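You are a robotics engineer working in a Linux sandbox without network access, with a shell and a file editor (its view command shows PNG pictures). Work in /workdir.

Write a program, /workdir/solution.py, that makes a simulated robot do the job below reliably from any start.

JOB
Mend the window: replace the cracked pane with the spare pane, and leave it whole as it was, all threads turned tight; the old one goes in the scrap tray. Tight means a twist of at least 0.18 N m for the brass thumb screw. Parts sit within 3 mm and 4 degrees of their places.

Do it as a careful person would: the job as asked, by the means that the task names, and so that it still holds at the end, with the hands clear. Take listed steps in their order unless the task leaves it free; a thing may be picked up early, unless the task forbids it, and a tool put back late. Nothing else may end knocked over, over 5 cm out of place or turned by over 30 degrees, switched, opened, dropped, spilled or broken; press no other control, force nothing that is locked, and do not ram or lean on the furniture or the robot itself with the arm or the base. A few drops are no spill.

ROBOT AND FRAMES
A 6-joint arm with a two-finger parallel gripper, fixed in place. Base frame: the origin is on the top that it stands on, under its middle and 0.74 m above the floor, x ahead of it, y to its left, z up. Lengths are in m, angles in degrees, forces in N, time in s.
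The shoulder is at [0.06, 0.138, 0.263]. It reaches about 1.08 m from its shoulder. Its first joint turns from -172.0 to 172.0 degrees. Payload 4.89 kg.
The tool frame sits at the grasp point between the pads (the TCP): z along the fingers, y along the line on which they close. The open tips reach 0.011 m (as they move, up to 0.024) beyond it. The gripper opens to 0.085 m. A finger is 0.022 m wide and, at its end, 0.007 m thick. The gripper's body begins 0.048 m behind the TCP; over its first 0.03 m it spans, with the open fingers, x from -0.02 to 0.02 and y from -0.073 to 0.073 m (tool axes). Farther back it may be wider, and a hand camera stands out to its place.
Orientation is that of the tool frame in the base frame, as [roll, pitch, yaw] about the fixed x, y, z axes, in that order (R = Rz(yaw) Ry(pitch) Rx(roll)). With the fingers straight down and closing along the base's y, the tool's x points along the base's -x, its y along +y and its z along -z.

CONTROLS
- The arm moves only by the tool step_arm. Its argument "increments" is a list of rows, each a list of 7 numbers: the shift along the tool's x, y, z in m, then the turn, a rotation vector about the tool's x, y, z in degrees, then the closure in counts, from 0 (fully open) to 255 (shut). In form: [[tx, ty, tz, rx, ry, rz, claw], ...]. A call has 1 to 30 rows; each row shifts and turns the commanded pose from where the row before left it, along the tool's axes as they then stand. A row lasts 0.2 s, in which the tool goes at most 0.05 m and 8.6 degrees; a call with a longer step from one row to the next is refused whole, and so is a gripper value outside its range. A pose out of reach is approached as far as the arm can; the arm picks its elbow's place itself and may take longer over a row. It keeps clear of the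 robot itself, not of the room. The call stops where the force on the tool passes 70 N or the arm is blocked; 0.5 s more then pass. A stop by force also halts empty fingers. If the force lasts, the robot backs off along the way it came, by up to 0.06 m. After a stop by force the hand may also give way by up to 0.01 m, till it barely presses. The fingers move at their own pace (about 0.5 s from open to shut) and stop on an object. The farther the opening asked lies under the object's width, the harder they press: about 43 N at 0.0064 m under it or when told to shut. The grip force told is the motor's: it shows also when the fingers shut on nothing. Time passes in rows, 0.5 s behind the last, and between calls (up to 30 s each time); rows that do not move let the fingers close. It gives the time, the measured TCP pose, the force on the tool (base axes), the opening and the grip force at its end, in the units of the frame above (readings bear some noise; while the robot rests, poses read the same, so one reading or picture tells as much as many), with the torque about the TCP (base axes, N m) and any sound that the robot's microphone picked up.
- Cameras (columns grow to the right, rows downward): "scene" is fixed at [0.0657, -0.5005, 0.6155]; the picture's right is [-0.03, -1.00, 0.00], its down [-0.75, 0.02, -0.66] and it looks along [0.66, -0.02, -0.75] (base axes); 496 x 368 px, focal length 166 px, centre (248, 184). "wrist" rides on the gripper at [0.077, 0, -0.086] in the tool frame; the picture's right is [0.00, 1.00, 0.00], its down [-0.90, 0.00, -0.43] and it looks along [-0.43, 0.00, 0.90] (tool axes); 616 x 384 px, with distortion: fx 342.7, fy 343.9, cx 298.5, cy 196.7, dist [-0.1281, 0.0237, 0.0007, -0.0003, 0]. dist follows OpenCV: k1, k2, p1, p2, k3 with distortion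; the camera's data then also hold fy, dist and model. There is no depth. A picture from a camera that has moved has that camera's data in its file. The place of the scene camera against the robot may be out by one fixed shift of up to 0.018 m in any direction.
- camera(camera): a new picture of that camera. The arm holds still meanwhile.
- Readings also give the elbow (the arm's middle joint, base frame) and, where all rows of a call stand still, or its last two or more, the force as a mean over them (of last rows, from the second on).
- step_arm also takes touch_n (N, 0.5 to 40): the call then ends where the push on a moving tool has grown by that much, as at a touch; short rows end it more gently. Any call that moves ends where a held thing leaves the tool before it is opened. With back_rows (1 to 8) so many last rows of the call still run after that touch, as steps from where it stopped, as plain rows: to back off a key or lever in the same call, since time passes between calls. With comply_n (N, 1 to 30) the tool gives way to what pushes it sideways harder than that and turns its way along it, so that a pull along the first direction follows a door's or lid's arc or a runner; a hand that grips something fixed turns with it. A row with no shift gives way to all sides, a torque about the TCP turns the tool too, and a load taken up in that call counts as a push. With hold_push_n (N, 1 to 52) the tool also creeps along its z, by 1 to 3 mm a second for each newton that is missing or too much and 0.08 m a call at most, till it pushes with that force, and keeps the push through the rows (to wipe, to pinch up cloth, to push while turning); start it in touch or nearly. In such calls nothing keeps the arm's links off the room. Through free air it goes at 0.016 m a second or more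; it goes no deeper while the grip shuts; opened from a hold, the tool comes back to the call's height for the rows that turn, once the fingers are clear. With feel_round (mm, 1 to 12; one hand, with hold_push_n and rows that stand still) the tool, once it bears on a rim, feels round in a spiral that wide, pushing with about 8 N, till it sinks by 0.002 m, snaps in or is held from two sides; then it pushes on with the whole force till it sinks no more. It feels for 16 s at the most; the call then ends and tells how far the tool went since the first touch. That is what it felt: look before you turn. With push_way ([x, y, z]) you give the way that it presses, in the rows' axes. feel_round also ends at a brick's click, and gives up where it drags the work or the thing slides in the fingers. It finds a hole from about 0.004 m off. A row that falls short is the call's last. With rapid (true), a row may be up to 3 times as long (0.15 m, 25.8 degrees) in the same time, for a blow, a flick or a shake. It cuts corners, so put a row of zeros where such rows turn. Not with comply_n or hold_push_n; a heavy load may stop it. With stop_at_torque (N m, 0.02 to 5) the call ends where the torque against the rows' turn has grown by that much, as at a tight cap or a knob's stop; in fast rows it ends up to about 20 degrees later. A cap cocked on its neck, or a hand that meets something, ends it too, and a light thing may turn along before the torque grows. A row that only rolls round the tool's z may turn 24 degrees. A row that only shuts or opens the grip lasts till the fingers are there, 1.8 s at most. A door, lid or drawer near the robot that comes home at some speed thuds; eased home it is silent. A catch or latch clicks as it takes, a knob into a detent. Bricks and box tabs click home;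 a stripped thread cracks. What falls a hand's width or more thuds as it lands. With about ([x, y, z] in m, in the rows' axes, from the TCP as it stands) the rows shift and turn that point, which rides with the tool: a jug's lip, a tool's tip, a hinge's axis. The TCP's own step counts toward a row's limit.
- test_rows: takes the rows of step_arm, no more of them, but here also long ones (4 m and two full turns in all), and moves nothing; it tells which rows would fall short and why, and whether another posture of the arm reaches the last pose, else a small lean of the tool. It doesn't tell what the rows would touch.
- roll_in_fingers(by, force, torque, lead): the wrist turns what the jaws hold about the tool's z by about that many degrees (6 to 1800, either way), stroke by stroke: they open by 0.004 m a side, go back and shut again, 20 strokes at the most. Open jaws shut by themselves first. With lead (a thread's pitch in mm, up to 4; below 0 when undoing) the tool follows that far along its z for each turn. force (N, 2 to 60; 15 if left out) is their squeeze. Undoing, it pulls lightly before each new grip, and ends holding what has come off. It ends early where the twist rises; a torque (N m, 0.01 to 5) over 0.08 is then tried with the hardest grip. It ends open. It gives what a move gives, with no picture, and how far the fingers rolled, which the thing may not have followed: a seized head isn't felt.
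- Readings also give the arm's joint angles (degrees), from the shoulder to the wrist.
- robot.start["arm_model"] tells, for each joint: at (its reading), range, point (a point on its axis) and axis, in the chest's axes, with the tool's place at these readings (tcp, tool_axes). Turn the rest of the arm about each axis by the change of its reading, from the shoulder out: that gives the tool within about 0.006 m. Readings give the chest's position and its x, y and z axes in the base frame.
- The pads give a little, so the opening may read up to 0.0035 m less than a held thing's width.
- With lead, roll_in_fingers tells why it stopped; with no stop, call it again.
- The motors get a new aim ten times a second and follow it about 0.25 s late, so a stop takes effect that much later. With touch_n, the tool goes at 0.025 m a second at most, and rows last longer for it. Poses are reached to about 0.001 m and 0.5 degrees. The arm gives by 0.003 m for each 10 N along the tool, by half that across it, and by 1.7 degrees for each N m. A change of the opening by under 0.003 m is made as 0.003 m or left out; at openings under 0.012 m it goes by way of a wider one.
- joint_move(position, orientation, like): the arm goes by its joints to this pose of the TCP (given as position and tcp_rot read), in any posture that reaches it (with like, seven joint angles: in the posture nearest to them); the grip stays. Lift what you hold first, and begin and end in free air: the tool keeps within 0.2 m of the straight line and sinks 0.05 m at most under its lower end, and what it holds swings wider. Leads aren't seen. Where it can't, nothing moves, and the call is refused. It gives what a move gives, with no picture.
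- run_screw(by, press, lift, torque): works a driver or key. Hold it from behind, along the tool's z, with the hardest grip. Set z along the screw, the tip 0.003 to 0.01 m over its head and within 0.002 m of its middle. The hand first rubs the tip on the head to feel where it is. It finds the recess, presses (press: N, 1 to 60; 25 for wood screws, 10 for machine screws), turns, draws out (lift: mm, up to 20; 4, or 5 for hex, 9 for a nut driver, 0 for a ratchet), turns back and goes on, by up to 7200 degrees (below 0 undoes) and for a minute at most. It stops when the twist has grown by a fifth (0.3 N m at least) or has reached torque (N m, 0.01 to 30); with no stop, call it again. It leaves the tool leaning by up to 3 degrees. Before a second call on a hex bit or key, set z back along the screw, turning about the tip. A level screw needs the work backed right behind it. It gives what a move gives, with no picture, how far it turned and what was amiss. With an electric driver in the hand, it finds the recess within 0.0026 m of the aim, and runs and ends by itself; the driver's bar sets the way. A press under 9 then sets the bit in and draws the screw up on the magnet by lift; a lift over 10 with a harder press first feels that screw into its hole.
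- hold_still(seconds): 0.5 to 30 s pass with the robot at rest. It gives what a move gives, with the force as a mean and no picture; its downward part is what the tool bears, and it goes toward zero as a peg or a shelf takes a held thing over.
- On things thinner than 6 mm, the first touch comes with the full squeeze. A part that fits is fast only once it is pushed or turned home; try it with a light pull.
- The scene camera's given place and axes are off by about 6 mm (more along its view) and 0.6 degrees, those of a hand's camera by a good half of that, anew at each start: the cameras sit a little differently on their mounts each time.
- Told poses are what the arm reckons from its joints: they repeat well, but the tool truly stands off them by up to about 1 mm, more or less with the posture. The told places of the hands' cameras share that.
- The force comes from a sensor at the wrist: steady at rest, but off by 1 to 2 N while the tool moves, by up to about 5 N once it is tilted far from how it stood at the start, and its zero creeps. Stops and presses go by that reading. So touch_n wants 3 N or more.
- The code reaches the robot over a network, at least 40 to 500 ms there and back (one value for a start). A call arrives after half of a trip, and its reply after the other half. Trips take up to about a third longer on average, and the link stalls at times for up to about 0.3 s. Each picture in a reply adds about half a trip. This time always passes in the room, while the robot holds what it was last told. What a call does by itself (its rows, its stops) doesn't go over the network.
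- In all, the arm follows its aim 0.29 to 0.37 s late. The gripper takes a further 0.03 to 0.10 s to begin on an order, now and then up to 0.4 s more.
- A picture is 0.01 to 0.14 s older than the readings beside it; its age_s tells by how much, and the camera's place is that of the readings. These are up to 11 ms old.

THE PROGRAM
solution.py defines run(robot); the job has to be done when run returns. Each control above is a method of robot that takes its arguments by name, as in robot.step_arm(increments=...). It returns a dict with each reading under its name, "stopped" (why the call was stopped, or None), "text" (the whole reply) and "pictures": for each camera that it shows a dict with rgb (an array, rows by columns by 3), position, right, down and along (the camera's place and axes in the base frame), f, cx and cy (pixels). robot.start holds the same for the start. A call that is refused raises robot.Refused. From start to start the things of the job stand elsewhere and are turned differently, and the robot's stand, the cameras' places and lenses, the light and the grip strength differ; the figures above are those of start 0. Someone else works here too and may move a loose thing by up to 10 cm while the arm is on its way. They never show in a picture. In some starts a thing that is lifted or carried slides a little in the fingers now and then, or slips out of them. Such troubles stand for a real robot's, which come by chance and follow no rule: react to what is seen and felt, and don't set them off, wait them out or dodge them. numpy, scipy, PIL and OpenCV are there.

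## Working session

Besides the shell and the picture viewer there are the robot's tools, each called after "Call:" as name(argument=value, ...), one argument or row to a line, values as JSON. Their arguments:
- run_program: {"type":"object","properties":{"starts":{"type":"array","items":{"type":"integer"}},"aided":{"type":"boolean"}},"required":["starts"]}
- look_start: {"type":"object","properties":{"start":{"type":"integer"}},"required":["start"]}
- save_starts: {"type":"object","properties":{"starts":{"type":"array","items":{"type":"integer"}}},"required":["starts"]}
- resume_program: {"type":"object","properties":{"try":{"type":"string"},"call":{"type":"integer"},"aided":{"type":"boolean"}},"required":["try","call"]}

Start 0 reads:
clock: 0.0
position: [0.6215, 0.1352, 0.3707]
tcp_rot: [-180.0, 0.0, -180.0]
force: [0.3, -0.1, 0.1]
ft_torque: [0.01, 0.04, 0.0]
finger_gap: 0.0852
gripper_force: 0.2
joint angles: [0.1, 10.3, 0.0, 89.7, 100.0, 90.0, 0.1]
elbow: [0.136, 0.007, 0.6811]
chest position: [-0.0003, -0.0, 0.263]
chest axes: [[1.0, 0.0002, 0.0], [-0.0002, 1.0, 0.0], [0.0, 0.0, 1.0]]
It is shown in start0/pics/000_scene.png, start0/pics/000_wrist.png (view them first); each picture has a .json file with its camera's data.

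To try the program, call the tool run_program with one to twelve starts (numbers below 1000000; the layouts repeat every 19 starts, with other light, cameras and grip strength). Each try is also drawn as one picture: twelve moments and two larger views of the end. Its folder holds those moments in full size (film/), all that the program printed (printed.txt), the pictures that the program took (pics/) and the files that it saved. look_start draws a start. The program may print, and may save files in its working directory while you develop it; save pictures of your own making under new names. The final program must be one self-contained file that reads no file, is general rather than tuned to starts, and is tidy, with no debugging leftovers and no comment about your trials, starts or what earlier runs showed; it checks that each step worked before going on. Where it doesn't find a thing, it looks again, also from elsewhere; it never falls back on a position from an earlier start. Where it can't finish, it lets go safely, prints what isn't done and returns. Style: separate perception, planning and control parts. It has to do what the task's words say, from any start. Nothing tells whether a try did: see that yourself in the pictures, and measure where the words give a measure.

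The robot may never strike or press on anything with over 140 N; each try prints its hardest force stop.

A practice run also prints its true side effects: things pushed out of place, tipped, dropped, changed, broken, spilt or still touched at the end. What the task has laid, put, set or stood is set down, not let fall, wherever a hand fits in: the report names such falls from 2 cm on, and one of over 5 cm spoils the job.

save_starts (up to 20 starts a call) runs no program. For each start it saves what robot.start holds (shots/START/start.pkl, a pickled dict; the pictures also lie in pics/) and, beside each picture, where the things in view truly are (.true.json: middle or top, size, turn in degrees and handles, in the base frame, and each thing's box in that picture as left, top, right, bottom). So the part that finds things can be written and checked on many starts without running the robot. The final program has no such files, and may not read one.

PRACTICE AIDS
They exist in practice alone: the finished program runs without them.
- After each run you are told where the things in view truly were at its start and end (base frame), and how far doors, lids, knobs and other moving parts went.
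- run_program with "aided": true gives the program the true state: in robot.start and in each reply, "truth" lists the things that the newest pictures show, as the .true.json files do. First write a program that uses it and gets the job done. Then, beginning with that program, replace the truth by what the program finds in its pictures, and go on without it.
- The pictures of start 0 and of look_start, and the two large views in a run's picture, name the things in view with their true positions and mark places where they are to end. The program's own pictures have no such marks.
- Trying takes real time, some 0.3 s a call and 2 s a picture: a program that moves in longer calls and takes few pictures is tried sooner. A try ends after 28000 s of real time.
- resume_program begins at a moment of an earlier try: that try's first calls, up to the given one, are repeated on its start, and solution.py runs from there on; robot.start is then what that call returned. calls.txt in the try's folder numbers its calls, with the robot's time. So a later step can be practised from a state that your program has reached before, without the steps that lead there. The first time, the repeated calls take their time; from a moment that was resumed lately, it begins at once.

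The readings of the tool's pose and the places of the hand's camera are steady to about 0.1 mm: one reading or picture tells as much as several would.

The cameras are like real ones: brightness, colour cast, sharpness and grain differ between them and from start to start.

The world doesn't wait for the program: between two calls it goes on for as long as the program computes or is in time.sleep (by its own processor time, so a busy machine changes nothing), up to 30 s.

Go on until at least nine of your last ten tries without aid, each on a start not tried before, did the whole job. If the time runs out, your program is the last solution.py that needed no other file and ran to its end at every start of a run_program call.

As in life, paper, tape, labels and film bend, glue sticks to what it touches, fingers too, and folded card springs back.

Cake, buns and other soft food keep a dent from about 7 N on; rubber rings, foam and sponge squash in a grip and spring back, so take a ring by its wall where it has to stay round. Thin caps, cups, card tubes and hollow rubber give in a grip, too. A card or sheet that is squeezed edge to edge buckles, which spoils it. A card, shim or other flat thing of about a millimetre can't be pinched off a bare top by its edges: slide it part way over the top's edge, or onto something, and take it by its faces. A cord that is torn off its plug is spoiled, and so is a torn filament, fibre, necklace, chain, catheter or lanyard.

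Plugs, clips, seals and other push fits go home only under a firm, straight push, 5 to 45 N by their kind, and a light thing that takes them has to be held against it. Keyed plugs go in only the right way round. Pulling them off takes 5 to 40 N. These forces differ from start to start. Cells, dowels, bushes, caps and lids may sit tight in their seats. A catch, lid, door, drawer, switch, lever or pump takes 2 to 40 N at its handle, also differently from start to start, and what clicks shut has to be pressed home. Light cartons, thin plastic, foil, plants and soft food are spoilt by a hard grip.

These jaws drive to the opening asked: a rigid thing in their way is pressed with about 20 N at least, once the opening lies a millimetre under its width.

```bash
cd /workdir; ls -laR . | head -50; cat start0/pics/*.json; nproc; free -g; python3 -V
```

```text
.:
total 16
drwxr-xr-x  4 agent agent 4096 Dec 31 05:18 .
drwxr-xr-x 22 root  root  4096 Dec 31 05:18 ..
drwxr-xr-x  2 agent agent 4096 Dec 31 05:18 pics
drwxr-xr-x  3 agent agent 4096 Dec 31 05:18 start0

./pics:
total 8
drwxr-xr-x 2 agent agent 4096 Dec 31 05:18 .
drwxr-xr-x 4 agent agent 4096 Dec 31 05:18 ..

./start0:
total 12
drwxr-xr-x 3 agent agent 4096 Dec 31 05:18 .
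drwxr-xr-x 4 agent agent 4096 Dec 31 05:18 ..
drwxr-xr-x 2 agent agent 4096 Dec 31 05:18 pics

./start0/pics:
total 540
drwxr-xr-x 2 agent agent   4096 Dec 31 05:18 .
drwxr-xr-x 3 agent agent   4096 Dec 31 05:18 ..
-rw-r--r-- 1 agent agent    200 Jan  1  1970 000_scene.json
-rw-r--r-- 1 agent agent 294334 Jan  1  1970 000_scene.png
-rw-r--r-- 1 agent agent    275 Jan  1  1970 000_wrist.json
-rw-r--r-- 1 agent agent 239946 Jan  1  1970 000_wrist.png
{"position": [0.0657, -0.5005, 0.6155], "right": [-0.0312, -0.9995, 0.0], "down": [-0.7511, 0.0235, -0.6597], "along": [0.6594, -0.0206, -0.7515], "f": 166.2, "cx": 248.0, "cy": 184.0, "age_s": 0.081}{"position": [0.545, 0.1354, 0.4572], "right": [0.0016, 1.0, -0.0002], "down": [0.9036, -0.0013, 0.4284], "along": [0.4284, -0.0008, -0.9036], "f": 342.7, "cx": 298.5, "cy": 196.7, "fy": 343.9, "dist": [-0.1281, 0.0237, 0.0007, -0.0003, 0], "model": "radial", "age_s": 0.098}2
               total        used        free      shared  buff/cache   available
Mem:               3           0           3           0           0           3
Swap:              0           0           0
Python 3.13.15
```

View /workdir/start0/pics/000_scene.png

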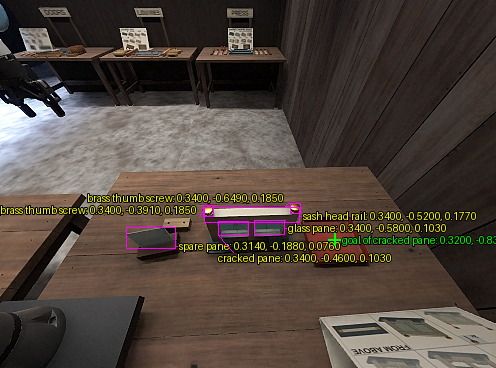

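View /workdir/start0/pics/000_wrist.png

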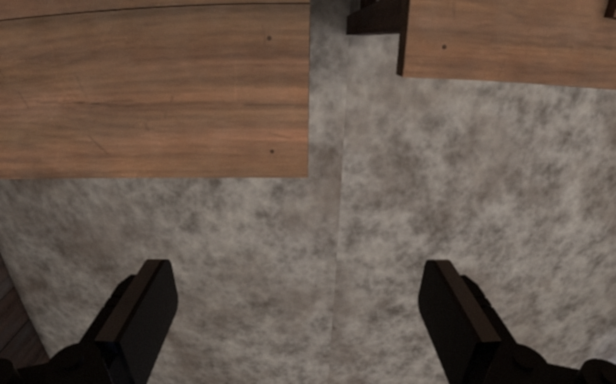

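Call:
save_starts(
  starts=[0,1,2,3,4,5,6,7,8,9,10,11,12,13,14,15,16,17,18],
)

```text
shots/0: start.pkl, pics/000_scene.true.json, pics/000_wrist.true.json
shots/1: start.pkl, pics/000_scene.true.json, pics/000_wrist.true.json
shots/2: start.pkl, pics/000_scene.true.json, pics/000_wrist.true.json
shots/3: start.pkl, pics/000_scene.true.json, pics/000_wrist.true.json
shots/4: start.pkl, pics/000_scene.true.json, pics/000_wrist.true.json
shots/5: start.pkl, pics/000_scene.true.json, pics/000_wrist.true.json
shots/6: start.pkl, pics/000_scene.true.json, pics/000_wrist.true.json
shots/7: start.pkl, pics/000_scene.true.json, pics/000_wrist.true.json
shots/8: start.pkl, pics/000_scene.true.json, pics/000_wrist.true.json
shots/9: start.pkl, pics/000_scene.true.json, pics/000_wrist.true.json
shots/10: start.pkl, pics/000_scene.true.json, pics/000_wrist.true.json
shots/11: start.pkl, pics/000_scene.true.json, pics/000_wrist.true.json
shots/12: start.pkl, pics/000_scene.true.json, pics/000_wrist.true.json
shots/13: start.pkl, pics/000_scene.true.json, pics/000_wrist.true.json
shots/14: start.pkl, pics/000_scene.true.json, pics/000_wrist.true.json
shots/15: start.pkl, pics/000_scene.true.json, pics/000_wrist.true.json
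shots/16: start.pkl, pics/000_scene.true.json, pics/000_wrist.true.json
shots/17: start.pkl, pics/000_scene.true.json, pics/000_wrist.true.json
shots/18: start.pkl, pics/000_scene.true.json, pics/000_wrist.true.json
```

Call:
look_start(
  start=1,
)

```text
clock: 0.0
position: [0.6003, -0.0229, 0.3711]
tcp_rot: [-180.0, 0.0, 180.0]
force: [0.1, 0.2, 0.2]
ft_torque: [-0.02, 0.02, -0.01]
finger_gap: 0.0851
gripper_force: 0.0
joint angles: [-16.8, 5.2, 0.0, 95.5, 100.8, 90.0, -16.8]
elbow: [0.0991, -0.004, 0.6858]
chest position: [0.0002, -0.0001, 0.2628]
chest axes: [[1.0, 0.0, 0.0], [0.0, 1.0, 0.0], [0.0, 0.0, 1.0]]
pictures: runs/002_start1/pics/000_scene.png, runs/002_start1/pics/000_wrist.png
```

```bash
cd /workdir; cat shots/0/pics/000_scene.true.json; echo; cat shots/0/pics/000_wrist.true.json; echo; python3 -c "
import pickle
d=pickle.load(open('shots/0/start.pkl','rb'))
for k,v in d.items():
    if k!='pictures': print(k, v)
print({k:{kk:(vv if kk!='rgb' else vv.shape) for kk,vv in v.items()} for k,v in d['pictures'].items()})
"; pip list 2>/dev/null
```

```text
{"time_s": 0.0, "things": [{"name": "glass pane", "centre": [0.34, -0.58, 0.103], "size": [0.11, 0.004, 0.128], "yaw": 90.0, "tilt": 0, "foot_top_z": [0.039, 0.168], "box": [254, 220, 284, 234]}, {"name": "spare pane", "centre": [0.314, -0.188, 0.076], "size": [0.11, 0.004, 0.128], "yaw": 100.0, "tilt": 1, "foot_top_z": [0.012, 0.141], "box": [126, 227, 175, 248]}, {"name": "sash head rail", "centre": [0.34, -0.52, 0.177], "size": [0.286, 0.028, 0.03], "yaw": 90.0, "tilt": 0, "foot_top_z": [0.162, 0.192], "box": [204, 207, 299, 222]}, {"name": "brass thumb screw", "centre": [0.34, -0.649, 0.185], "size": [0.028, 0.028, 0.057], "yaw": 90.0, "tilt": 0, "foot_top_z": [0.156, 0.213], "box": [290, 203, 300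, 213]}, {"name": "brass thumb screw", "centre": [0.34, -0.391, 0.185], "size": [0.028, 0.028, 0.057], "yaw": 90.0, "tilt": 0, "foot_top_z": [0.156, 0.213], "box": [203, 205, 213, 216]}, {"name": "cracked pane", "centre": [0.34, -0.46, 0.103], "size": [0.11, 0.004, 0.128], "yaw": 90.0, "tilt": 0, "foot_top_z": [0.039, 0.168], "box": [218, 221, 248, 235]}, {"name": "tray", "top": [0.32, -0.83, 0.004], "size": [0.194, 0.164], "yaw": 90.0}]}
{"time_s": 0.0, "things": [{"name": "glass pane", "centre": [0.34, -0.58, 0.103], "size": [0.11, 0.004, 0.128], "yaw": 90.0, "tilt": 0, "foot_top_z": [0.039, 0.168]}, {"name": "spare pane", "centre": [0.314, -0.188, 0.076], "size": [0.11, 0.004, 0.128], "yaw": 100.0, "tilt": 1, "foot_top_z": [0.012, 0.141]}, {"name": "sash head rail", "centre": [0.34, -0.52, 0.177], "size": [0.286, 0.028, 0.03], "yaw": 90.0, "tilt": 0, "foot_top_z": [0.162, 0.192]}, {"name": "brass thumb screw", "centre": [0.34, -0.649, 0.185], "size": [0.028, 0.028, 0.057], "yaw": 90.0, "tilt": 0, "foot_top_z": [0.156, 0.213]}, {"name": "brass thumb screw", "centre": [0.34, -0.391, 0.185], "size": [0.028, 0.028, 0.057], "yaw": 90.0, "tilt": 0, "foot_top_z": [0.156, 0.213]}, {"name": "cracked pane", "centre": [0.34, -0.46, 0.103], "size": [0.11, 0.004, 0.128], "yaw": 90.0, "tilt": 0, "foot_top_z": [0.039, 0.168]}, {"name": "tray", "top": [0.32, -0.83, 0.004], "size": [0.194, 0.164], "yaw": 90.0}]}
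stopped None
text clock: 0.0
position: [0.6215, 0.1352, 0.3707]
tcp_rot: [-180.0, 0.0, -180.0]
force: [0.3, -0.1, 0.1]
ft_torque: [0.01, 0.04, 0.0]
finger_gap: 0.0852
gripper_force: 0.2
joint angles: [0.1, 10.3, 0.0, 89.7, 100.0, 90.0, 0.1]
elbow: [0.136, 0.007, 0.6811]
chest position: [-0.0003, -0.0, 0.263]
chest axes: [[1.0, 0.0002, 0.0], [-0.0002, 1.0, 0.0], [0.0, 0.0, 1.0]]
clock 0.0
position [0.6215, 0.1352, 0.3707]
tcp_rot [-180.0, 0.0, -180.0]
force [0.3, -0.1, 0.1]
ft_torque [0.01, 0.04, 0.0]
finger_gap 0.0852
gripper_force 0.2
joint angles [0.1, 10.3, 0.0, 89.7, 100.0, 90.0, 0.1]
elbow [0.136, 0.007, 0.6811]
chest position [-0.0003, -0.0, 0.263]
chest axes [[1.0, 0.0002, 0.0], [-0.0002, 1.0, 0.0], [0.0, 0.0, 1.0]]
arm_model {'at': [0.14, 10.35, 0.0, 89.68, 99.99, 89.99, 0.14], 'range': [[-170.0, 170.0], [-95.0, 112.0], [0.0, 0.0], [2.0, 164.0], [-66.0, 273.0], [-170.0, 170.0], [-175.0, 175.0]], 'point': [[0.06, 0.0, 0.0], [0.0597, 0.138, 0.0], [0.0597, 0.138, 0.0], [0.1363, 0.0072, 0.4181], [0.5223, 0.0081, 0.3498], [0.522, 0.1351, 0.3498], [0.6219, 0.1354, 0.2498]], 'axis': [[0.0, 0.0, 1.0], [-0.0025, 1.0, 0.0], [0.0, 0.0, 0.0], [-0.0025, 1.0, 0.0], [0.0025, -1.0, 0.0], [-1.0, -0.0025, 0.0008], [-0.0008, 0.0001, -1.0]], 'slides': [False, False, False, False, False, False, False], 'tcp': [0.6218, 0.1354, 0.1077], 'tool_axes': [[-1.0, -0.0001, 0.0008], [-0.0001, 1.0, 0.0001], [-0.0008, 0.0001, -1.0]]}
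{'scene': {'position': array([ 0.0657, -0.5005,  0.6155]), 'right': array([-0.0312, -0.9995,  0.    ]), 'down': array([-0.7511,  0.0235, -0.6597]), 'along': array([ 0.6594, -0.0206, -0.7515]), 'f': 166.2, 'cx': 248.0, 'cy': 184.0, 'age_s': 0.081, 'rgb': (368, 496, 3)}, 'wrist': {'position': array([0.545 , 0.1354, 0.4572]), 'right': array([ 1.6e-03,  1.0e+00, -2.0e-04]), 'down': array([ 0.9036, -0.0013,  0.4284]), 'along': array([ 4.284e-01, -8.000e-04, -9.036e-01]), 'f': 342.7, 'cx': 298.5, 'cy': 196.7, 'fy': 343.9, 'dist': array([-0.1281,  0.0237,  0.0007, -0.0003,  0.    ]), 'model': 'radial', 'age_s': 0.098, 'rgb': (384, 616, 3)}}
```

View /workdir/runs/002_start1/pics/000_scene.png

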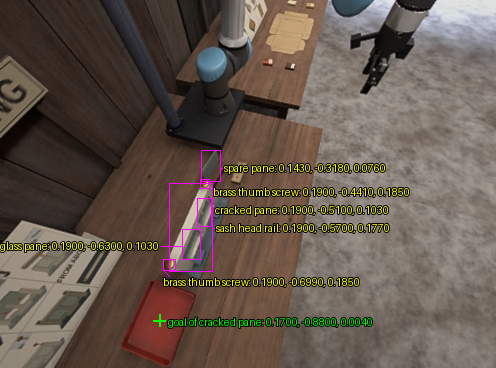

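```bash
cd /workdir; cat > survey.py <<'E'
import pickle,json,numpy as np,cv2
ims=[]
for s in range(19):
    d=pickle.load(open(f'shots/{s}/start.pkl','rb'))
    t=json.load(open(f'shots/{s}/pics/000_scene.true.json'))
    p=d['pictures']['scene']
    print('==',s,d['position'],d['tcp_rot'],d['joint angles'],d['chest position'],'cam',p['position'],p['along'],p['f'],p['rgb'].shape,p.get('dist'))
    w=d['pictures']['wrist']; print('   wrist',w['f'],w['cx'],w['cy'],w.get('dist'),w['rgb'].shape, np.round(w['position']-np.array(d['position']),4), w['along'])
    for th in t['things']:
        print('   ',th['name'],th.get('centre',th.get('top')),th['size'],th['yaw'],th.get('tilt'),th.get('foot_top_z'))
    im=cv2.resize(p['rgb'],(496,368)).copy(); cv2.putText(im,str(s),(5,25),0,1,(255,255,0),2); ims.append(im)
ims.append(ims[0]*0)
for k in range(0,20,6):
    x=ims[k:k+6]
    while len(x)<6:x.append(ims[0]*0)
    cv2.imwrite(f'pics/sheet{k//6}.png',np.vstack([np.hstack(x[:3]),np.hstack(x[3:])])[:,:,::-1])
E
python3 survey.py
```

```text
== 0 [0.6215, 0.1352, 0.3707] [-180.0, 0.0, -180.0] [0.1, 10.3, 0.0, 89.7, 100.0, 90.0, 0.1] [-0.0003, -0.0, 0.263] cam [ 0.0657 -0.5005  0.6155] [ 0.6594 -0.0206 -0.7515] 166.2 (368, 496, 3) None
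   wrist 342.7 298.5 196.7 [-0.1281  0.0237  0.0007 -0.0003  0.    ] (384, 616, 3) [-0.0765  0.0002  0.0865] [ 4.284e-01 -8.000e-04 -9.036e-01]
    glass pane [0.34, -0.58, 0.103] [0.11, 0.004, 0.128] 90.0 0 [0.039, 0.168]
    spare pane [0.314, -0.188, 0.076] [0.11, 0.004, 0.128] 100.0 1 [0.012, 0.141]
    sash head rail [0.34, -0.52, 0.177] [0.286, 0.028, 0.03] 90.0 0 [0.162, 0.192]
    brass thumb screw [0.34, -0.649, 0.185] [0.028, 0.028, 0.057] 90.0 0 [0.156, 0.213]
    brass thumb screw [0.34, -0.391, 0.185] [0.028, 0.028, 0.057] 90.0 0 [0.156, 0.213]
    cracked pane [0.34, -0.46, 0.103] [0.11, 0.004, 0.128] 90.0 0 [0.039, 0.168]
    tray [0.32, -0.83, 0.004] [0.194, 0.164] 90.0 None None
== 1 [0.6003, -0.0229, 0.3711] [-180.0, 0.0, 180.0] [-16.8, 5.2, 0.0, 95.5, 100.8, 90.0, -16.8] [0.0002, -0.0001, 0.2628] cam [ 0.3972 -0.6407  0.7716] [-0.1191  0.388  -0.9139] 190.0 (368, 496, 3) None
   wrist 342.7 298.5 196.7 [-0.1281  0.0237  0.0007 -0.0003  0.    ] (384, 616, 3) [-0.0766  0.0001  0.0863] [ 0.4302  0.0015 -0.9027]
    glass pane [0.19, -0.63, 0.103] [0.11, 0.004, 0.128] 90.0 0 [0.039, 0.168]
    spare pane [0.143, -0.318, 0.076] [0.11, 0.004, 0.128] 81.0 1 [0.012, 0.141]
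    sash head rail [0.19, -0.57, 0.177] [0.286, 0.028, 0.03] 90.0 0 [0.162, 0.192]
    brass thumb screw [0.19, -0.699, 0.185] [0.028, 0.028, 0.057] 90.0 0 [0.156, 0.213]
    brass thumb screw [0.19, -0.441, 0.185] [0.028, 0.028, 0.057] 90.0 0 [0.156, 0.213]
    cracked pane [0.19, -0.51, 0.103] [0.11, 0.004, 0.128] 90.0 0 [0.039, 0.168]
    tray [0.17, -0.88, 0.004] [0.194, 0.164] 90.0 None None
== 2 [0.5066, 0.284, 0.4579] [180.0, -0.1, 179.9] [17.8, 2.8, 0.0, 85.4, 88.1, 90.0, 17.9] [0.0001, 0.0, 0.2631] cam [0.0684 0.4941 0.7795] [ 0.7734 -0.2475 -0.5836] 226.4 (368, 496, 3) None
   wrist 342.7 298.5 196.7 [-0.1281  0.0237  0.0007 -0.0003  0.    ] (384, 616, 3) [-0.0768  0.0004  0.0867] [ 0.4285 -0.0014 -0.9036]
    glass pane [0.523, 0.156, 0.103] [0.11, 0.004, 0.128] -135.0 0 [0.039, 0.168]
    spare pane [0.443, -0.2, 0.076] [0.11, 0.004, 0.128] -147.0 1 [0.012, 0.141]
    sash head rail [0.481, 0.113, 0.177] [0.286, 0.028, 0.03] -135.0 0 [0.162, 0.192]
    brass thumb screw [0.572, 0.204, 0.185] [0.028, 0.028, 0.057] -135.0 0 [0.156, 0.213]
    brass thumb screw [0.39, 0.022, 0.185] [0.028, 0.028, 0.057] -135.0 0 [0.156, 0.213]
    cracked pane [0.438, 0.071, 0.103] [0.11, 0.004, 0.128] -135.0 0 [0.039, 0.168]
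    tray [0.714, 0.318, 0.004] [0.194, 0.164] -135.0 None None
== 3 [0.2004, -0.5304, 0.4183] [-180.0, -0.1, -180.0] [-89.3, 5.5, 0.0, 88.2, 93.7, 90.1, -89.3] [0.0001, -0.0003, 0.2628] cam [ 0.0625 -0.6459  0.6135] [ 0.527   0.1718 -0.8323] 203.6 (368, 496, 3) None
   wrist 342.7 298.5 196.7 [-0.1281  0.0237  0.0007 -0.0003  0.    ] (384, 616, 3) [-0.0766 -0.0002  0.0864] [ 4.275e-01  7.000e-04 -9.040e-01]
    glass pane [0.34, -0.58, 0.103] [0.11, 0.004, 0.128] 90.0 0 [0.039, 0.168]
    spare pane [0.253, -0.182, 0.076] [0.11, 0.004, 0.128] 98.0 1 [0.012, 0.141]
    sash head rail [0.34, -0.52, 0.177] [0.286, 0.028, 0.03] 90.0 0 [0.162, 0.192]
    brass thumb screw [0.34, -0.649, 0.185] [0.028, 0.028, 0.057] 90.0 0 [0.156, 0.213]
    brass thumb screw [0.34, -0.391, 0.185] [0.028, 0.028, 0.057] 90.0 0 [0.156, 0.213]
    cracked pane [0.34, -0.46, 0.103] [0.11, 0.004, 0.128] 90.0 0 [0.039, 0.168]
    tray [0.32, -0.83, 0.004] [0.194, 0.164] 90.0 None None
== 4 [-0.0198, -0.5603, 0.3874] [-179.9, 0.0, -180.0] [-111.8, 8.3, 0.0, 89.7, 98.0, 90.0, -111.8] [0.0, 0.0, 0.2629] cam [ 0.0559 -0.6404  0.6124] [ 0.2459  0.3993 -0.8832] 172.6 (368, 496, 3) None
   wrist 342.7 298.5 196.7 [-0.1281  0.0237  0.0007 -0.0003  0.    ] (384, 616, 3) [-0.0767  0.0005  0.0865] [ 4.302e-01 -3.000e-04 -9.027e-01]
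    glass pane [0.34, -0.58, 0.103] [0.11, 0.004, 0.128] 90.0 0 [0.039, 0.168]
    spare pane [0.194, -0.345, 0.076] [0.11, 0.004, 0.128] 86.0 1 [0.012, 0.141]
    sash head rail [0.34, -0.52, 0.177] [0.286, 0.028, 0.03] 90.0 0 [0.162, 0.192]
    brass thumb screw [0.34, -0.649, 0.185] [0.028, 0.028, 0.057] 90.0 0 [0.156, 0.213]
    brass thumb screw [0.34, -0.391, 0.185] [0.028, 0.028, 0.057] 90.0 0 [0.156, 0.213]
    cracked pane [0.34, -0.46, 0.103] [0.11, 0.004, 0.128] 90.0 0 [0.039, 0.168]
    tray [0.32, -0.83, 0.004] [0.194, 0.164] 90.0 None None
    window sash leaflet [0.018, -0.876, 0.133] [0.42, 0.193, 0.265] 78.0 0 [0.0, 0.265]
== 5 [0.6186, 0.056, 0.3705] [-180.0, 0.0, 180.0] [-8.2, 8.3, 0.0, 92.1, 100.4, 90.0, -8.1] [-0.002, 0.0003, 0.2629] cam [ 0.064  -0.642   0.6158] [ 0.5876  0.3352 -0.7364] 183.8 (368, 496, 3) None
   wrist 342.7 298.5 196.7 [-0.1281  0.0237  0.0007 -0.0003  0.    ] (384, 616, 3) [-0.0767  0.0001  0.0867] [ 4.298e-01  2.000e-04 -9.029e-01]
    glass pane [0.289, -0.629, 0.103] [0.11, 0.004, 0.128] 90.0 0 [0.039, 0.167]
    spare pane [0.168, -0.302, 0.076] [0.11, 0.004, 0.128] 108.0 1 [0.012, 0.141]
    sash head rail [0.289, -0.569, 0.177] [0.286, 0.028, 0.03] 90.0 0 [0.162, 0.192]
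    brass thumb screw [0.289, -0.698, 0.184] [0.028, 0.028, 0.057] 90.0 0 [0.156, 0.213]
    brass thumb screw [0.289, -0.44, 0.184] [0.028, 0.028, 0.057] 90.0 0 [0.156, 0.213]
    cracked pane [0.289, -0.509, 0.103] [0.11, 0.004, 0.128] 90.0 0 [0.039, 0.167]
    tray [0.269, -0.879, 0.004] [0.194, 0.164] 90.0 None None
== 6 [-0.0055, 0.5599, 0.4503] [180.0, -0.1, -180.0] [82.9, 7.5, 0.0, 81.3, 88.9, 89.9, 82.9] [-0.0, -0.0001, 0.2629] cam [0.3825 0.4986 0.6171] [-0.7301 -0.0578 -0.6809] 201.0 (368, 496, 3) None
   wrist 342.7 298.5 196.7 [-0.1281  0.0237  0.0007 -0.0003  0.    ] (384, 616, 3) [-0.0767  0.0004  0.0867] [ 0.4287  0.     -0.9034]
    glass pane [0.11, 0.63, 0.103] [0.11, 0.004, 0.128] -90.0 0 [0.039, 0.168]
    spare pane [0.274, 0.258, 0.076] [0.11, 0.004, 0.128] -107.0 1 [0.012, 0.141]
    sash head rail [0.11, 0.57, 0.177] [0.286, 0.028, 0.03] -90.0 0 [0.162, 0.192]
    brass thumb screw [0.11, 0.699, 0.185] [0.028, 0.028, 0.057] -90.0 0 [0.156, 0.213]
    brass thumb screw [0.11, 0.441, 0.185] [0.028, 0.028, 0.057] -90.0 0 [0.156, 0.213]
    cracked pane [0.11, 0.51, 0.103] [0.11, 0.004, 0.128] -90.0 0 [0.039, 0.168]
    tray [0.13, 0.88, 0.004] [0.194, 0.164] -90.0 None None
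== 7 [0.21, -0.4989, 0.4254] [-179.8, 0.0, 179.9] [-88.2, 1.6, 0.0, 91.5, 93.2, 90.0, -88.1] [0.0, 0.0003, 0.2631] cam [ 0.0456 -0.6476  0.77  ] [-0.1826  0.1007 -0.978 ] 202.4 (368, 496, 3) None
   wrist 342.7 298.5 196.7 [-0.1281  0.0237  0.0007 -0.0003  0.    ] (384, 616, 3) [-0.077   0.0004  0.0864] [ 0.4317 -0.0034 -0.902 ]
    glass pane [0.29, -0.63, 0.103] [0.11, 0.004, 0.128] 90.0 0 [0.039, 0.167]
    spare pane [0.124, -0.3, 0.076] [0.11, 0.004, 0.128] 55.0 1 [0.012, 0.141]
    sash head rail [0.29, -0.57, 0.177] [0.286, 0.028, 0.03] 90.0 0 [0.162, 0.192]
    brass thumb screw [0.29, -0.699, 0.184] [0.028, 0.028, 0.057] 90.0 0 [0.156, 0.213]
    brass thumb screw [0.29, -0.441, 0.184] [0.028, 0.028, 0.057] 90.0 0 [0.156, 0.213]
    cracked pane [0.29, -0.51, 0.103] [0.11, 0.004, 0.128] 90.0 0 [0.039, 0.167]
    tray [0.27, -0.88, 0.004] [0.194, 0.164] 90.0 None None
== 8 [0.1172, -0.4202, 0.4366] [179.8, 0.1, 179.9] [-100.7, -12.0, 0.0, 102.0, 89.8, 90.0, -100.6] [-0.0001, 0.0003, 0.2629] cam [ 0.054  -0.6455  0.7703] [ 0.1655  0.1923 -0.9673] 225.8 (368, 496, 3) None
   wrist 342.7 298.5 196.7 [-0.1281  0.0237  0.0007 -0.0003  0.    ] (384, 616, 3) [-0.0766 -0.0002  0.0865] [ 0.4316  0.0041 -0.9021]
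    glass pane [0.29, -0.58, 0.103] [0.11, 0.004, 0.128] 90.0 0 [0.039, 0.167]
    spare pane [0.251, -0.252, 0.076] [0.11, 0.004, 0.128] 98.0 1 [0.012, 0.141]
    sash head rail [0.29, -0.52, 0.177] [0.286, 0.028, 0.03] 90.0 0 [0.162, 0.192]
    brass thumb screw [0.29, -0.649, 0.184] [0.028, 0.028, 0.057] 90.0 0 [0.156, 0.213]
    brass thumb screw [0.29, -0.391, 0.184] [0.028, 0.028, 0.057] 90.0 0 [0.156, 0.213]
    cracked pane [0.29, -0.46, 0.103] [0.11, 0.004, 0.128] 90.0 0 [0.039, 0.167]
    tray [0.27, -0.83, 0.004] [0.194, 0.164] 90.0 None None
== 9 [0.2831, -0.5584, 0.3809] [-179.9, -0.1, 179.8] [-80.9, 13.4, 0.0, 84.5, 98.0, 90.1, -80.7] [-0.0017, 0.0003, 0.2628] cam [ 0.0633 -0.6459  0.614 ] [ 0.5614  0.1684 -0.8102] 242.1 (368, 496, 3) None
   wrist 342.7 298.5 196.7 [-0.1281  0.0237  0.0007 -0.0003  0.    ] (384, 616, 3) [-0.0767  0.0004  0.0864] [ 0.4286 -0.0029 -0.9036]
    glass pane [0.289, -0.629, 0.103] [0.11, 0.004, 0.128] 90.0 0 [0.039, 0.167]
    spare pane [0.101, -0.343, 0.076] [0.11, 0.004, 0.128] 98.0 1 [0.012, 0.141]
    sash head rail [0.289, -0.569, 0.177] [0.286, 0.028, 0.03] 90.0 0 [0.162, 0.192]
    brass thumb screw [0.289, -0.698, 0.184] [0.028, 0.028, 0.057] 90.0 0 [0.156, 0.213]
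    brass thumb screw [0.289, -0.44, 0.184] [0.028, 0.028, 0.057] 90.0 0 [0.156, 0.213]
    cracked pane [0.289, -0.509, 0.103] [0.11, 0.004, 0.128] 90.0 0 [0.039, 0.167]
    tray [0.269, -0.879, 0.004] [0.194, 0.164] 90.0 None None
== 10 [0.6139, 0.0305, 0.3708] [180.0, 0.0, 180.0] [-10.8, 7.3, 0.0, 93.2, 100.5, 90.0, -10.8] [-0.0015, -0.0001, 0.2631] cam [ 0.0644 -0.653   0.7747] [ 0.6029 -0.1282 -0.7875] 166.2 (368, 496, 3) None
   wrist 342.7 298.5 196.7 [-0.1281  0.0237  0.0007 -0.0003  0.    ] (384, 616, 3) [-0.0768  0.      0.0865] [ 0.4288  0.0013 -0.9033]
    glass pane [0.239, -0.58, 0.103] [0.11, 0.004, 0.128] 90.0 0 [0.039, 0.168]
    spare pane [0.142, -0.31, 0.076] [0.11, 0.004, 0.128] 94.0 1 [0.012, 0.141]
    sash head rail [0.239, -0.52, 0.177] [0.286, 0.028, 0.03] 90.0 0 [0.162, 0.192]
    brass thumb screw [0.239, -0.649, 0.185] [0.028, 0.028, 0.057] 90.0 0 [0.156, 0.213]
    brass thumb screw [0.239, -0.391, 0.185] [0.028, 0.028, 0.057] 90.0 0 [0.156, 0.213]
    cracked pane [0.239, -0.46, 0.103] [0.11, 0.004, 0.128] 90.0 0 [0.039, 0.168]
    tray [0.219, -0.83, 0.004] [0.194, 0.164] 90.0 None None
== 11 [0.2849, -0.5209, 0.4138] [-180.0, 0.0, -180.0] [-80.2, 8.3, 0.0, 85.7, 94.0, 90.0, -80.2] [-0.0019, 0.0003, 0.263] cam [ 0.0649 -0.6454  0.6153] [ 0.6244  0.194  -0.7566] 229.0 (368, 496, 3) None
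   wrist 342.7 298.5 196.7 [-0.1281  0.0237  0.0007 -0.0003  0.    ] (384, 616, 3) [-0.077  -0.0004  0.0865] [ 0.4287  0.001  -0.9034]
    glass pane [0.289, -0.629, 0.103] [0.11, 0.004, 0.128] 90.0 0 [0.039, 0.167]
    spare pane [0.183, -0.275, 0.076] [0.11, 0.004, 0.128] 110.0 1 [0.012, 0.141]
    sash head rail [0.289, -0.569, 0.177] [0.286, 0.028, 0.03] 90.0 0 [0.162, 0.192]
    brass thumb screw [0.289, -0.698, 0.184] [0.028, 0.028, 0.057] 90.0 0 [0.156, 0.213]
    brass thumb screw [0.289, -0.44, 0.184] [0.028, 0.028, 0.057] 90.0 0 [0.156, 0.213]
    cracked pane [0.289, -0.509, 0.103] [0.11, 0.004, 0.128] 90.0 0 [0.039, 0.167]
    tray [0.269, -0.879, 0.004] [0.194, 0.164] 90.0 None None
== 12 [0.3959, 0.397, 0.4393] [179.9, 0.0, -179.9] [34.8, 1.4, 0.0, 89.6, 91.0, 90.0, 34.7] [-0.0002, -0.0002, 0.263] cam [0.0665 0.4909 0.6188] [ 0.6921 -0.382  -0.6125] 187.3 (368, 496, 3) None
   wrist 342.7 298.5 196.7 [-0.1281  0.0237  0.0007 -0.0003  0.    ] (384, 616, 3) [-0.0768  0.      0.0863] [ 4.315e-01  8.000e-04 -9.021e-01]
    glass pane [0.453, 0.085, 0.103] [0.11, 0.004, 0.128] -135.0 0 [0.039, 0.168]
    spare pane [0.312, -0.285, 0.076] [0.11, 0.004, 0.128] -150.0 1 [0.012, 0.141]
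    sash head rail [0.41, 0.042, 0.177] [0.286, 0.028, 0.03] -135.0 0 [0.162, 0.192]
    brass thumb screw [0.501, 0.134, 0.185] [0.028, 0.028, 0.057] -135.0 0 [0.156, 0.213]
    brass thumb screw [0.319, -0.049, 0.185] [0.028, 0.028, 0.057] -135.0 0 [0.156, 0.213]
    cracked pane [0.368, 0.0, 0.103] [0.11, 0.004, 0.128] -135.0 0 [0.039, 0.168]
    tray [0.643, 0.247, 0.004] [0.194, 0.164] -135.0 None None
== 13 [0.5247, -0.1903, 0.4678] [-180.0, 0.0, -179.9] [-37.8, -1.0, 0.0, 87.8, 86.8, 90.0, -37.8] [0.0, 0.0001, 0.2629] cam [ 0.0671 -0.6455  0.6174] [ 0.7176  0.1888 -0.6704] 183.0 (368, 496, 3) None
   wrist 342.7 298.5 196.7 [-0.1281  0.0237  0.0007 -0.0003  0.    ] (384, 616, 3) [-0.0767 -0.0001  0.0864] [ 4.300e-01  7.000e-04 -9.028e-01]
    glass pane [0.34, -0.58, 0.103] [0.11, 0.004, 0.128] 90.0 0 [0.039, 0.168]
    spare pane [0.16, -0.343, 0.076] [0.11, 0.004, 0.128] 128.0 1 [0.012, 0.141]
    sash head rail [0.34, -0.52, 0.177] [0.286, 0.028, 0.03] 90.0 0 [0.162, 0.192]
    brass thumb screw [0.34, -0.649, 0.185] [0.028, 0.028, 0.057] 90.0 0 [0.156, 0.213]
    brass thumb screw [0.34, -0.391, 0.185] [0.028, 0.028, 0.057] 90.0 0 [0.156, 0.213]
    cracked pane [0.34, -0.46, 0.103] [0.11, 0.004, 0.128] 90.0 0 [0.039, 0.168]
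    tray [0.32, -0.83, 0.004] [0.194, 0.164] 90.0 None None
== 14 [0.3309, -0.4166, 0.4435] [180.0, 0.0, 180.0] [-72.6, -1.8, 0.0, 92.1, 90.3, 90.0, -72.6] [-0.0, 0.0003, 0.2631] cam [ 0.0581 -0.6481  0.771 ] [ 0.3413  0.0782 -0.9367] 200.8 (368, 496, 3) None
   wrist 342.7 298.5 196.7 [-0.1281  0.0237  0.0007 -0.0003  0.    ] (384, 616, 3) [-0.0768  0.      0.0862] [ 4.306e-01  6.000e-04 -9.026e-01]
    glass pane [0.29, -0.63, 0.103] [0.11, 0.004, 0.128] 90.0 0 [0.039, 0.167]
    spare pane [0.115, -0.33, 0.076] [0.11, 0.004, 0.128] 58.0 1 [0.012, 0.141]
    sash head rail [0.29, -0.57, 0.177] [0.286, 0.028, 0.03] 90.0 0 [0.162, 0.192]
    brass thumb screw [0.29, -0.699, 0.184] [0.028, 0.028, 0.057] 90.0 0 [0.156, 0.213]
    brass thumb screw [0.29, -0.441, 0.184] [0.028, 0.028, 0.057] 90.0 0 [0.156, 0.213]
    cracked pane [0.29, -0.51, 0.103] [0.11, 0.004, 0.128] 90.0 0 [0.039, 0.167]
    tray [0.27, -0.88, 0.004] [0.194, 0.164] 90.0 None None
    screw block [0.35, -0.28, 0.016] [0.1, 0.04, 0.032] 90.0 0 [0.0, 0.032]
== 15 [0.5328, -0.2502, 0.3984] [-179.9, 0.0, -180.0] [-42.4, 3.9, 0.0, 93.0, 96.9, 90.1, -42.4] [-0.0002, 0.0, 0.2631] cam [ 0.0667 -0.6475  0.6166] [ 0.7002  0.1048 -0.7063] 211.7 (368, 496, 3) None
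   wrist 342.7 298.5 196.7 [-0.1281  0.0237  0.0007 -0.0003  0.    ] (384, 616, 3) [-0.0771  0.      0.0863] [ 4.313e-01 -3.000e-04 -9.022e-01]
    glass pane [0.34, -0.58, 0.103] [0.11, 0.004, 0.128] 90.0 0 [0.039, 0.168]
    spare pane [0.27, -0.237, 0.076] [0.11, 0.004, 0.128] 108.0 1 [0.012, 0.141]
    sash head rail [0.34, -0.52, 0.177] [0.286, 0.028, 0.03] 90.0 0 [0.162, 0.192]
    brass thumb screw [0.34, -0.649, 0.185] [0.028, 0.028, 0.057] 90.0 0 [0.156, 0.213]
    brass thumb screw [0.34, -0.391, 0.185] [0.028, 0.028, 0.057] 90.0 0 [0.156, 0.213]
    cracked pane [0.34, -0.46, 0.103] [0.11, 0.004, 0.128] 90.0 0 [0.039, 0.168]
    tray [0.32, -0.83, 0.004] [0.194, 0.164] 90.0 None None
    screw block [0.4, -0.23, 0.016] [0.1, 0.04, 0.032] 90.0 0 [0.0, 0.032]
== 16 [-0.0281, -0.5963, 0.382] [180.0, 0.0, 179.9] [-111.2, 13.5, 0.0, 84.1, 97.6, 90.0, -111.2] [0.0, 0.0005, 0.2631] cam [ 0.0582 -0.5025  0.7711] [ 0.3454 -0.1034 -0.9327] 230.4 (368, 496, 3) None
   wrist 342.7 298.5 196.7 [-0.1281  0.0237  0.0007 -0.0003  0.    ] (384, 616, 3) [-0.0769  0.0003  0.0865] [ 0.4299  0.0015 -0.9028]
    glass pane [0.29, -0.63, 0.103] [0.11, 0.004, 0.128] 90.0 0 [0.039, 0.167]
    spare pane [0.185, -0.288, 0.076] [0.11, 0.004, 0.128] 73.0 1 [0.012, 0.141]
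    sash head rail [0.29, -0.57, 0.177] [0.286, 0.028, 0.03] 90.0 0 [0.162, 0.192]
    brass thumb screw [0.29, -0.699, 0.184] [0.028, 0.028, 0.057] 90.0 0 [0.156, 0.213]
    brass thumb screw [0.29, -0.441, 0.184] [0.028, 0.028, 0.057] 90.0 0 [0.156, 0.213]
    cracked pane [0.29, -0.51, 0.103] [0.11, 0.004, 0.128] 90.0 0 [0.039, 0.167]
    tray [0.27, -0.88, 0.004] [0.194, 0.164] 90.0 None None
    window sash leaflet [-0.029, -0.856, 0.133] [0.42, 0.193, 0.265] 77.0 0 [0.0, 0.265]
== 17 [-0.0029, -0.5602, 0.428] [-180.0, 0.0, 179.9] [-110.1, 7.6, 0.0, 84.5, 92.1, 90.0, -110.1] [-0.0001, 0.0004, 0.263] cam [ 0.0488 -0.6398  0.6118] [-0.0478  0.4271 -0.9029] 166.2 (368, 496, 3) None
   wrist 342.7 298.5 196.7 [-0.1281  0.0237  0.0007 -0.0003  0.    ] (384, 616, 3) [-0.0767  0.0003  0.0863] [ 4.312e-01 -2.000e-04 -9.022e-01]
    glass pane [0.29, -0.63, 0.103] [0.11, 0.004, 0.128] 90.0 0 [0.039, 0.167]
    spare pane [0.269, -0.24, 0.076] [0.11, 0.004, 0.128] 104.0 1 [0.012, 0.141]
    sash head rail [0.29, -0.57, 0.177] [0.286, 0.028, 0.03] 90.0 0 [0.162, 0.192]
    brass thumb screw [0.29, -0.699, 0.184] [0.028, 0.028, 0.057] 90.0 0 [0.156, 0.213]
    brass thumb screw [0.29, -0.441, 0.184] [0.028, 0.028, 0.057] 90.0 0 [0.156, 0.213]
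    cracked pane [0.29, -0.51, 0.103] [0.11, 0.004, 0.128] 90.0 0 [0.039, 0.167]
    tray [0.27, -0.88, 0.004] [0.194, 0.164] 90.0 None None
== 18 [0.0072, -0.5659, 0.4083] [-179.9, 0.0, 179.9] [-109.0, 8.3, 0.0, 86.5, 95.0, 90.0, -108.9] [0.0001, 0.0003, 0.2631] cam [ 0.0457 -0.6497  0.7699] [-0.184   0.0128 -0.9828] 212.0 (368, 496, 3) None
   wrist 342.7 298.5 196.7 [-0.1281  0.0237  0.0007 -0.0003  0.    ] (384, 616, 3) [-0.0768  0.0003  0.0866] [ 0.4303 -0.0025 -0.9027]
    glass pane [0.29, -0.63, 0.103] [0.11, 0.004, 0.128] 90.0 0 [0.039, 0.167]
    spare pane [0.202, -0.306, 0.076] [0.11, 0.004, 0.128] 112.0 1 [0.012, 0.141]
    sash head rail [0.29, -0.57, 0.177] [0.286, 0.028, 0.03] 90.0 0 [0.162, 0.192]
    brass thumb screw [0.29, -0.699, 0.184] [0.028, 0.028, 0.057] 90.0 0 [0.156, 0.213]
    brass thumb screw [0.29, -0.441, 0.184] [0.028, 0.028, 0.057] 90.0 0 [0.156, 0.213]
    cracked pane [0.29, -0.51, 0.103] [0.11, 0.004, 0.128] 90.0 0 [0.039, 0.167]
    tray [0.27, -0.88, 0.004] [0.194, 0.164] 90.0 None None
    window sash leaflet [-0.043, -0.825, 0.133] [0.42, 0.193, 0.265] 73.0 0 [0.0, 0.265]
```

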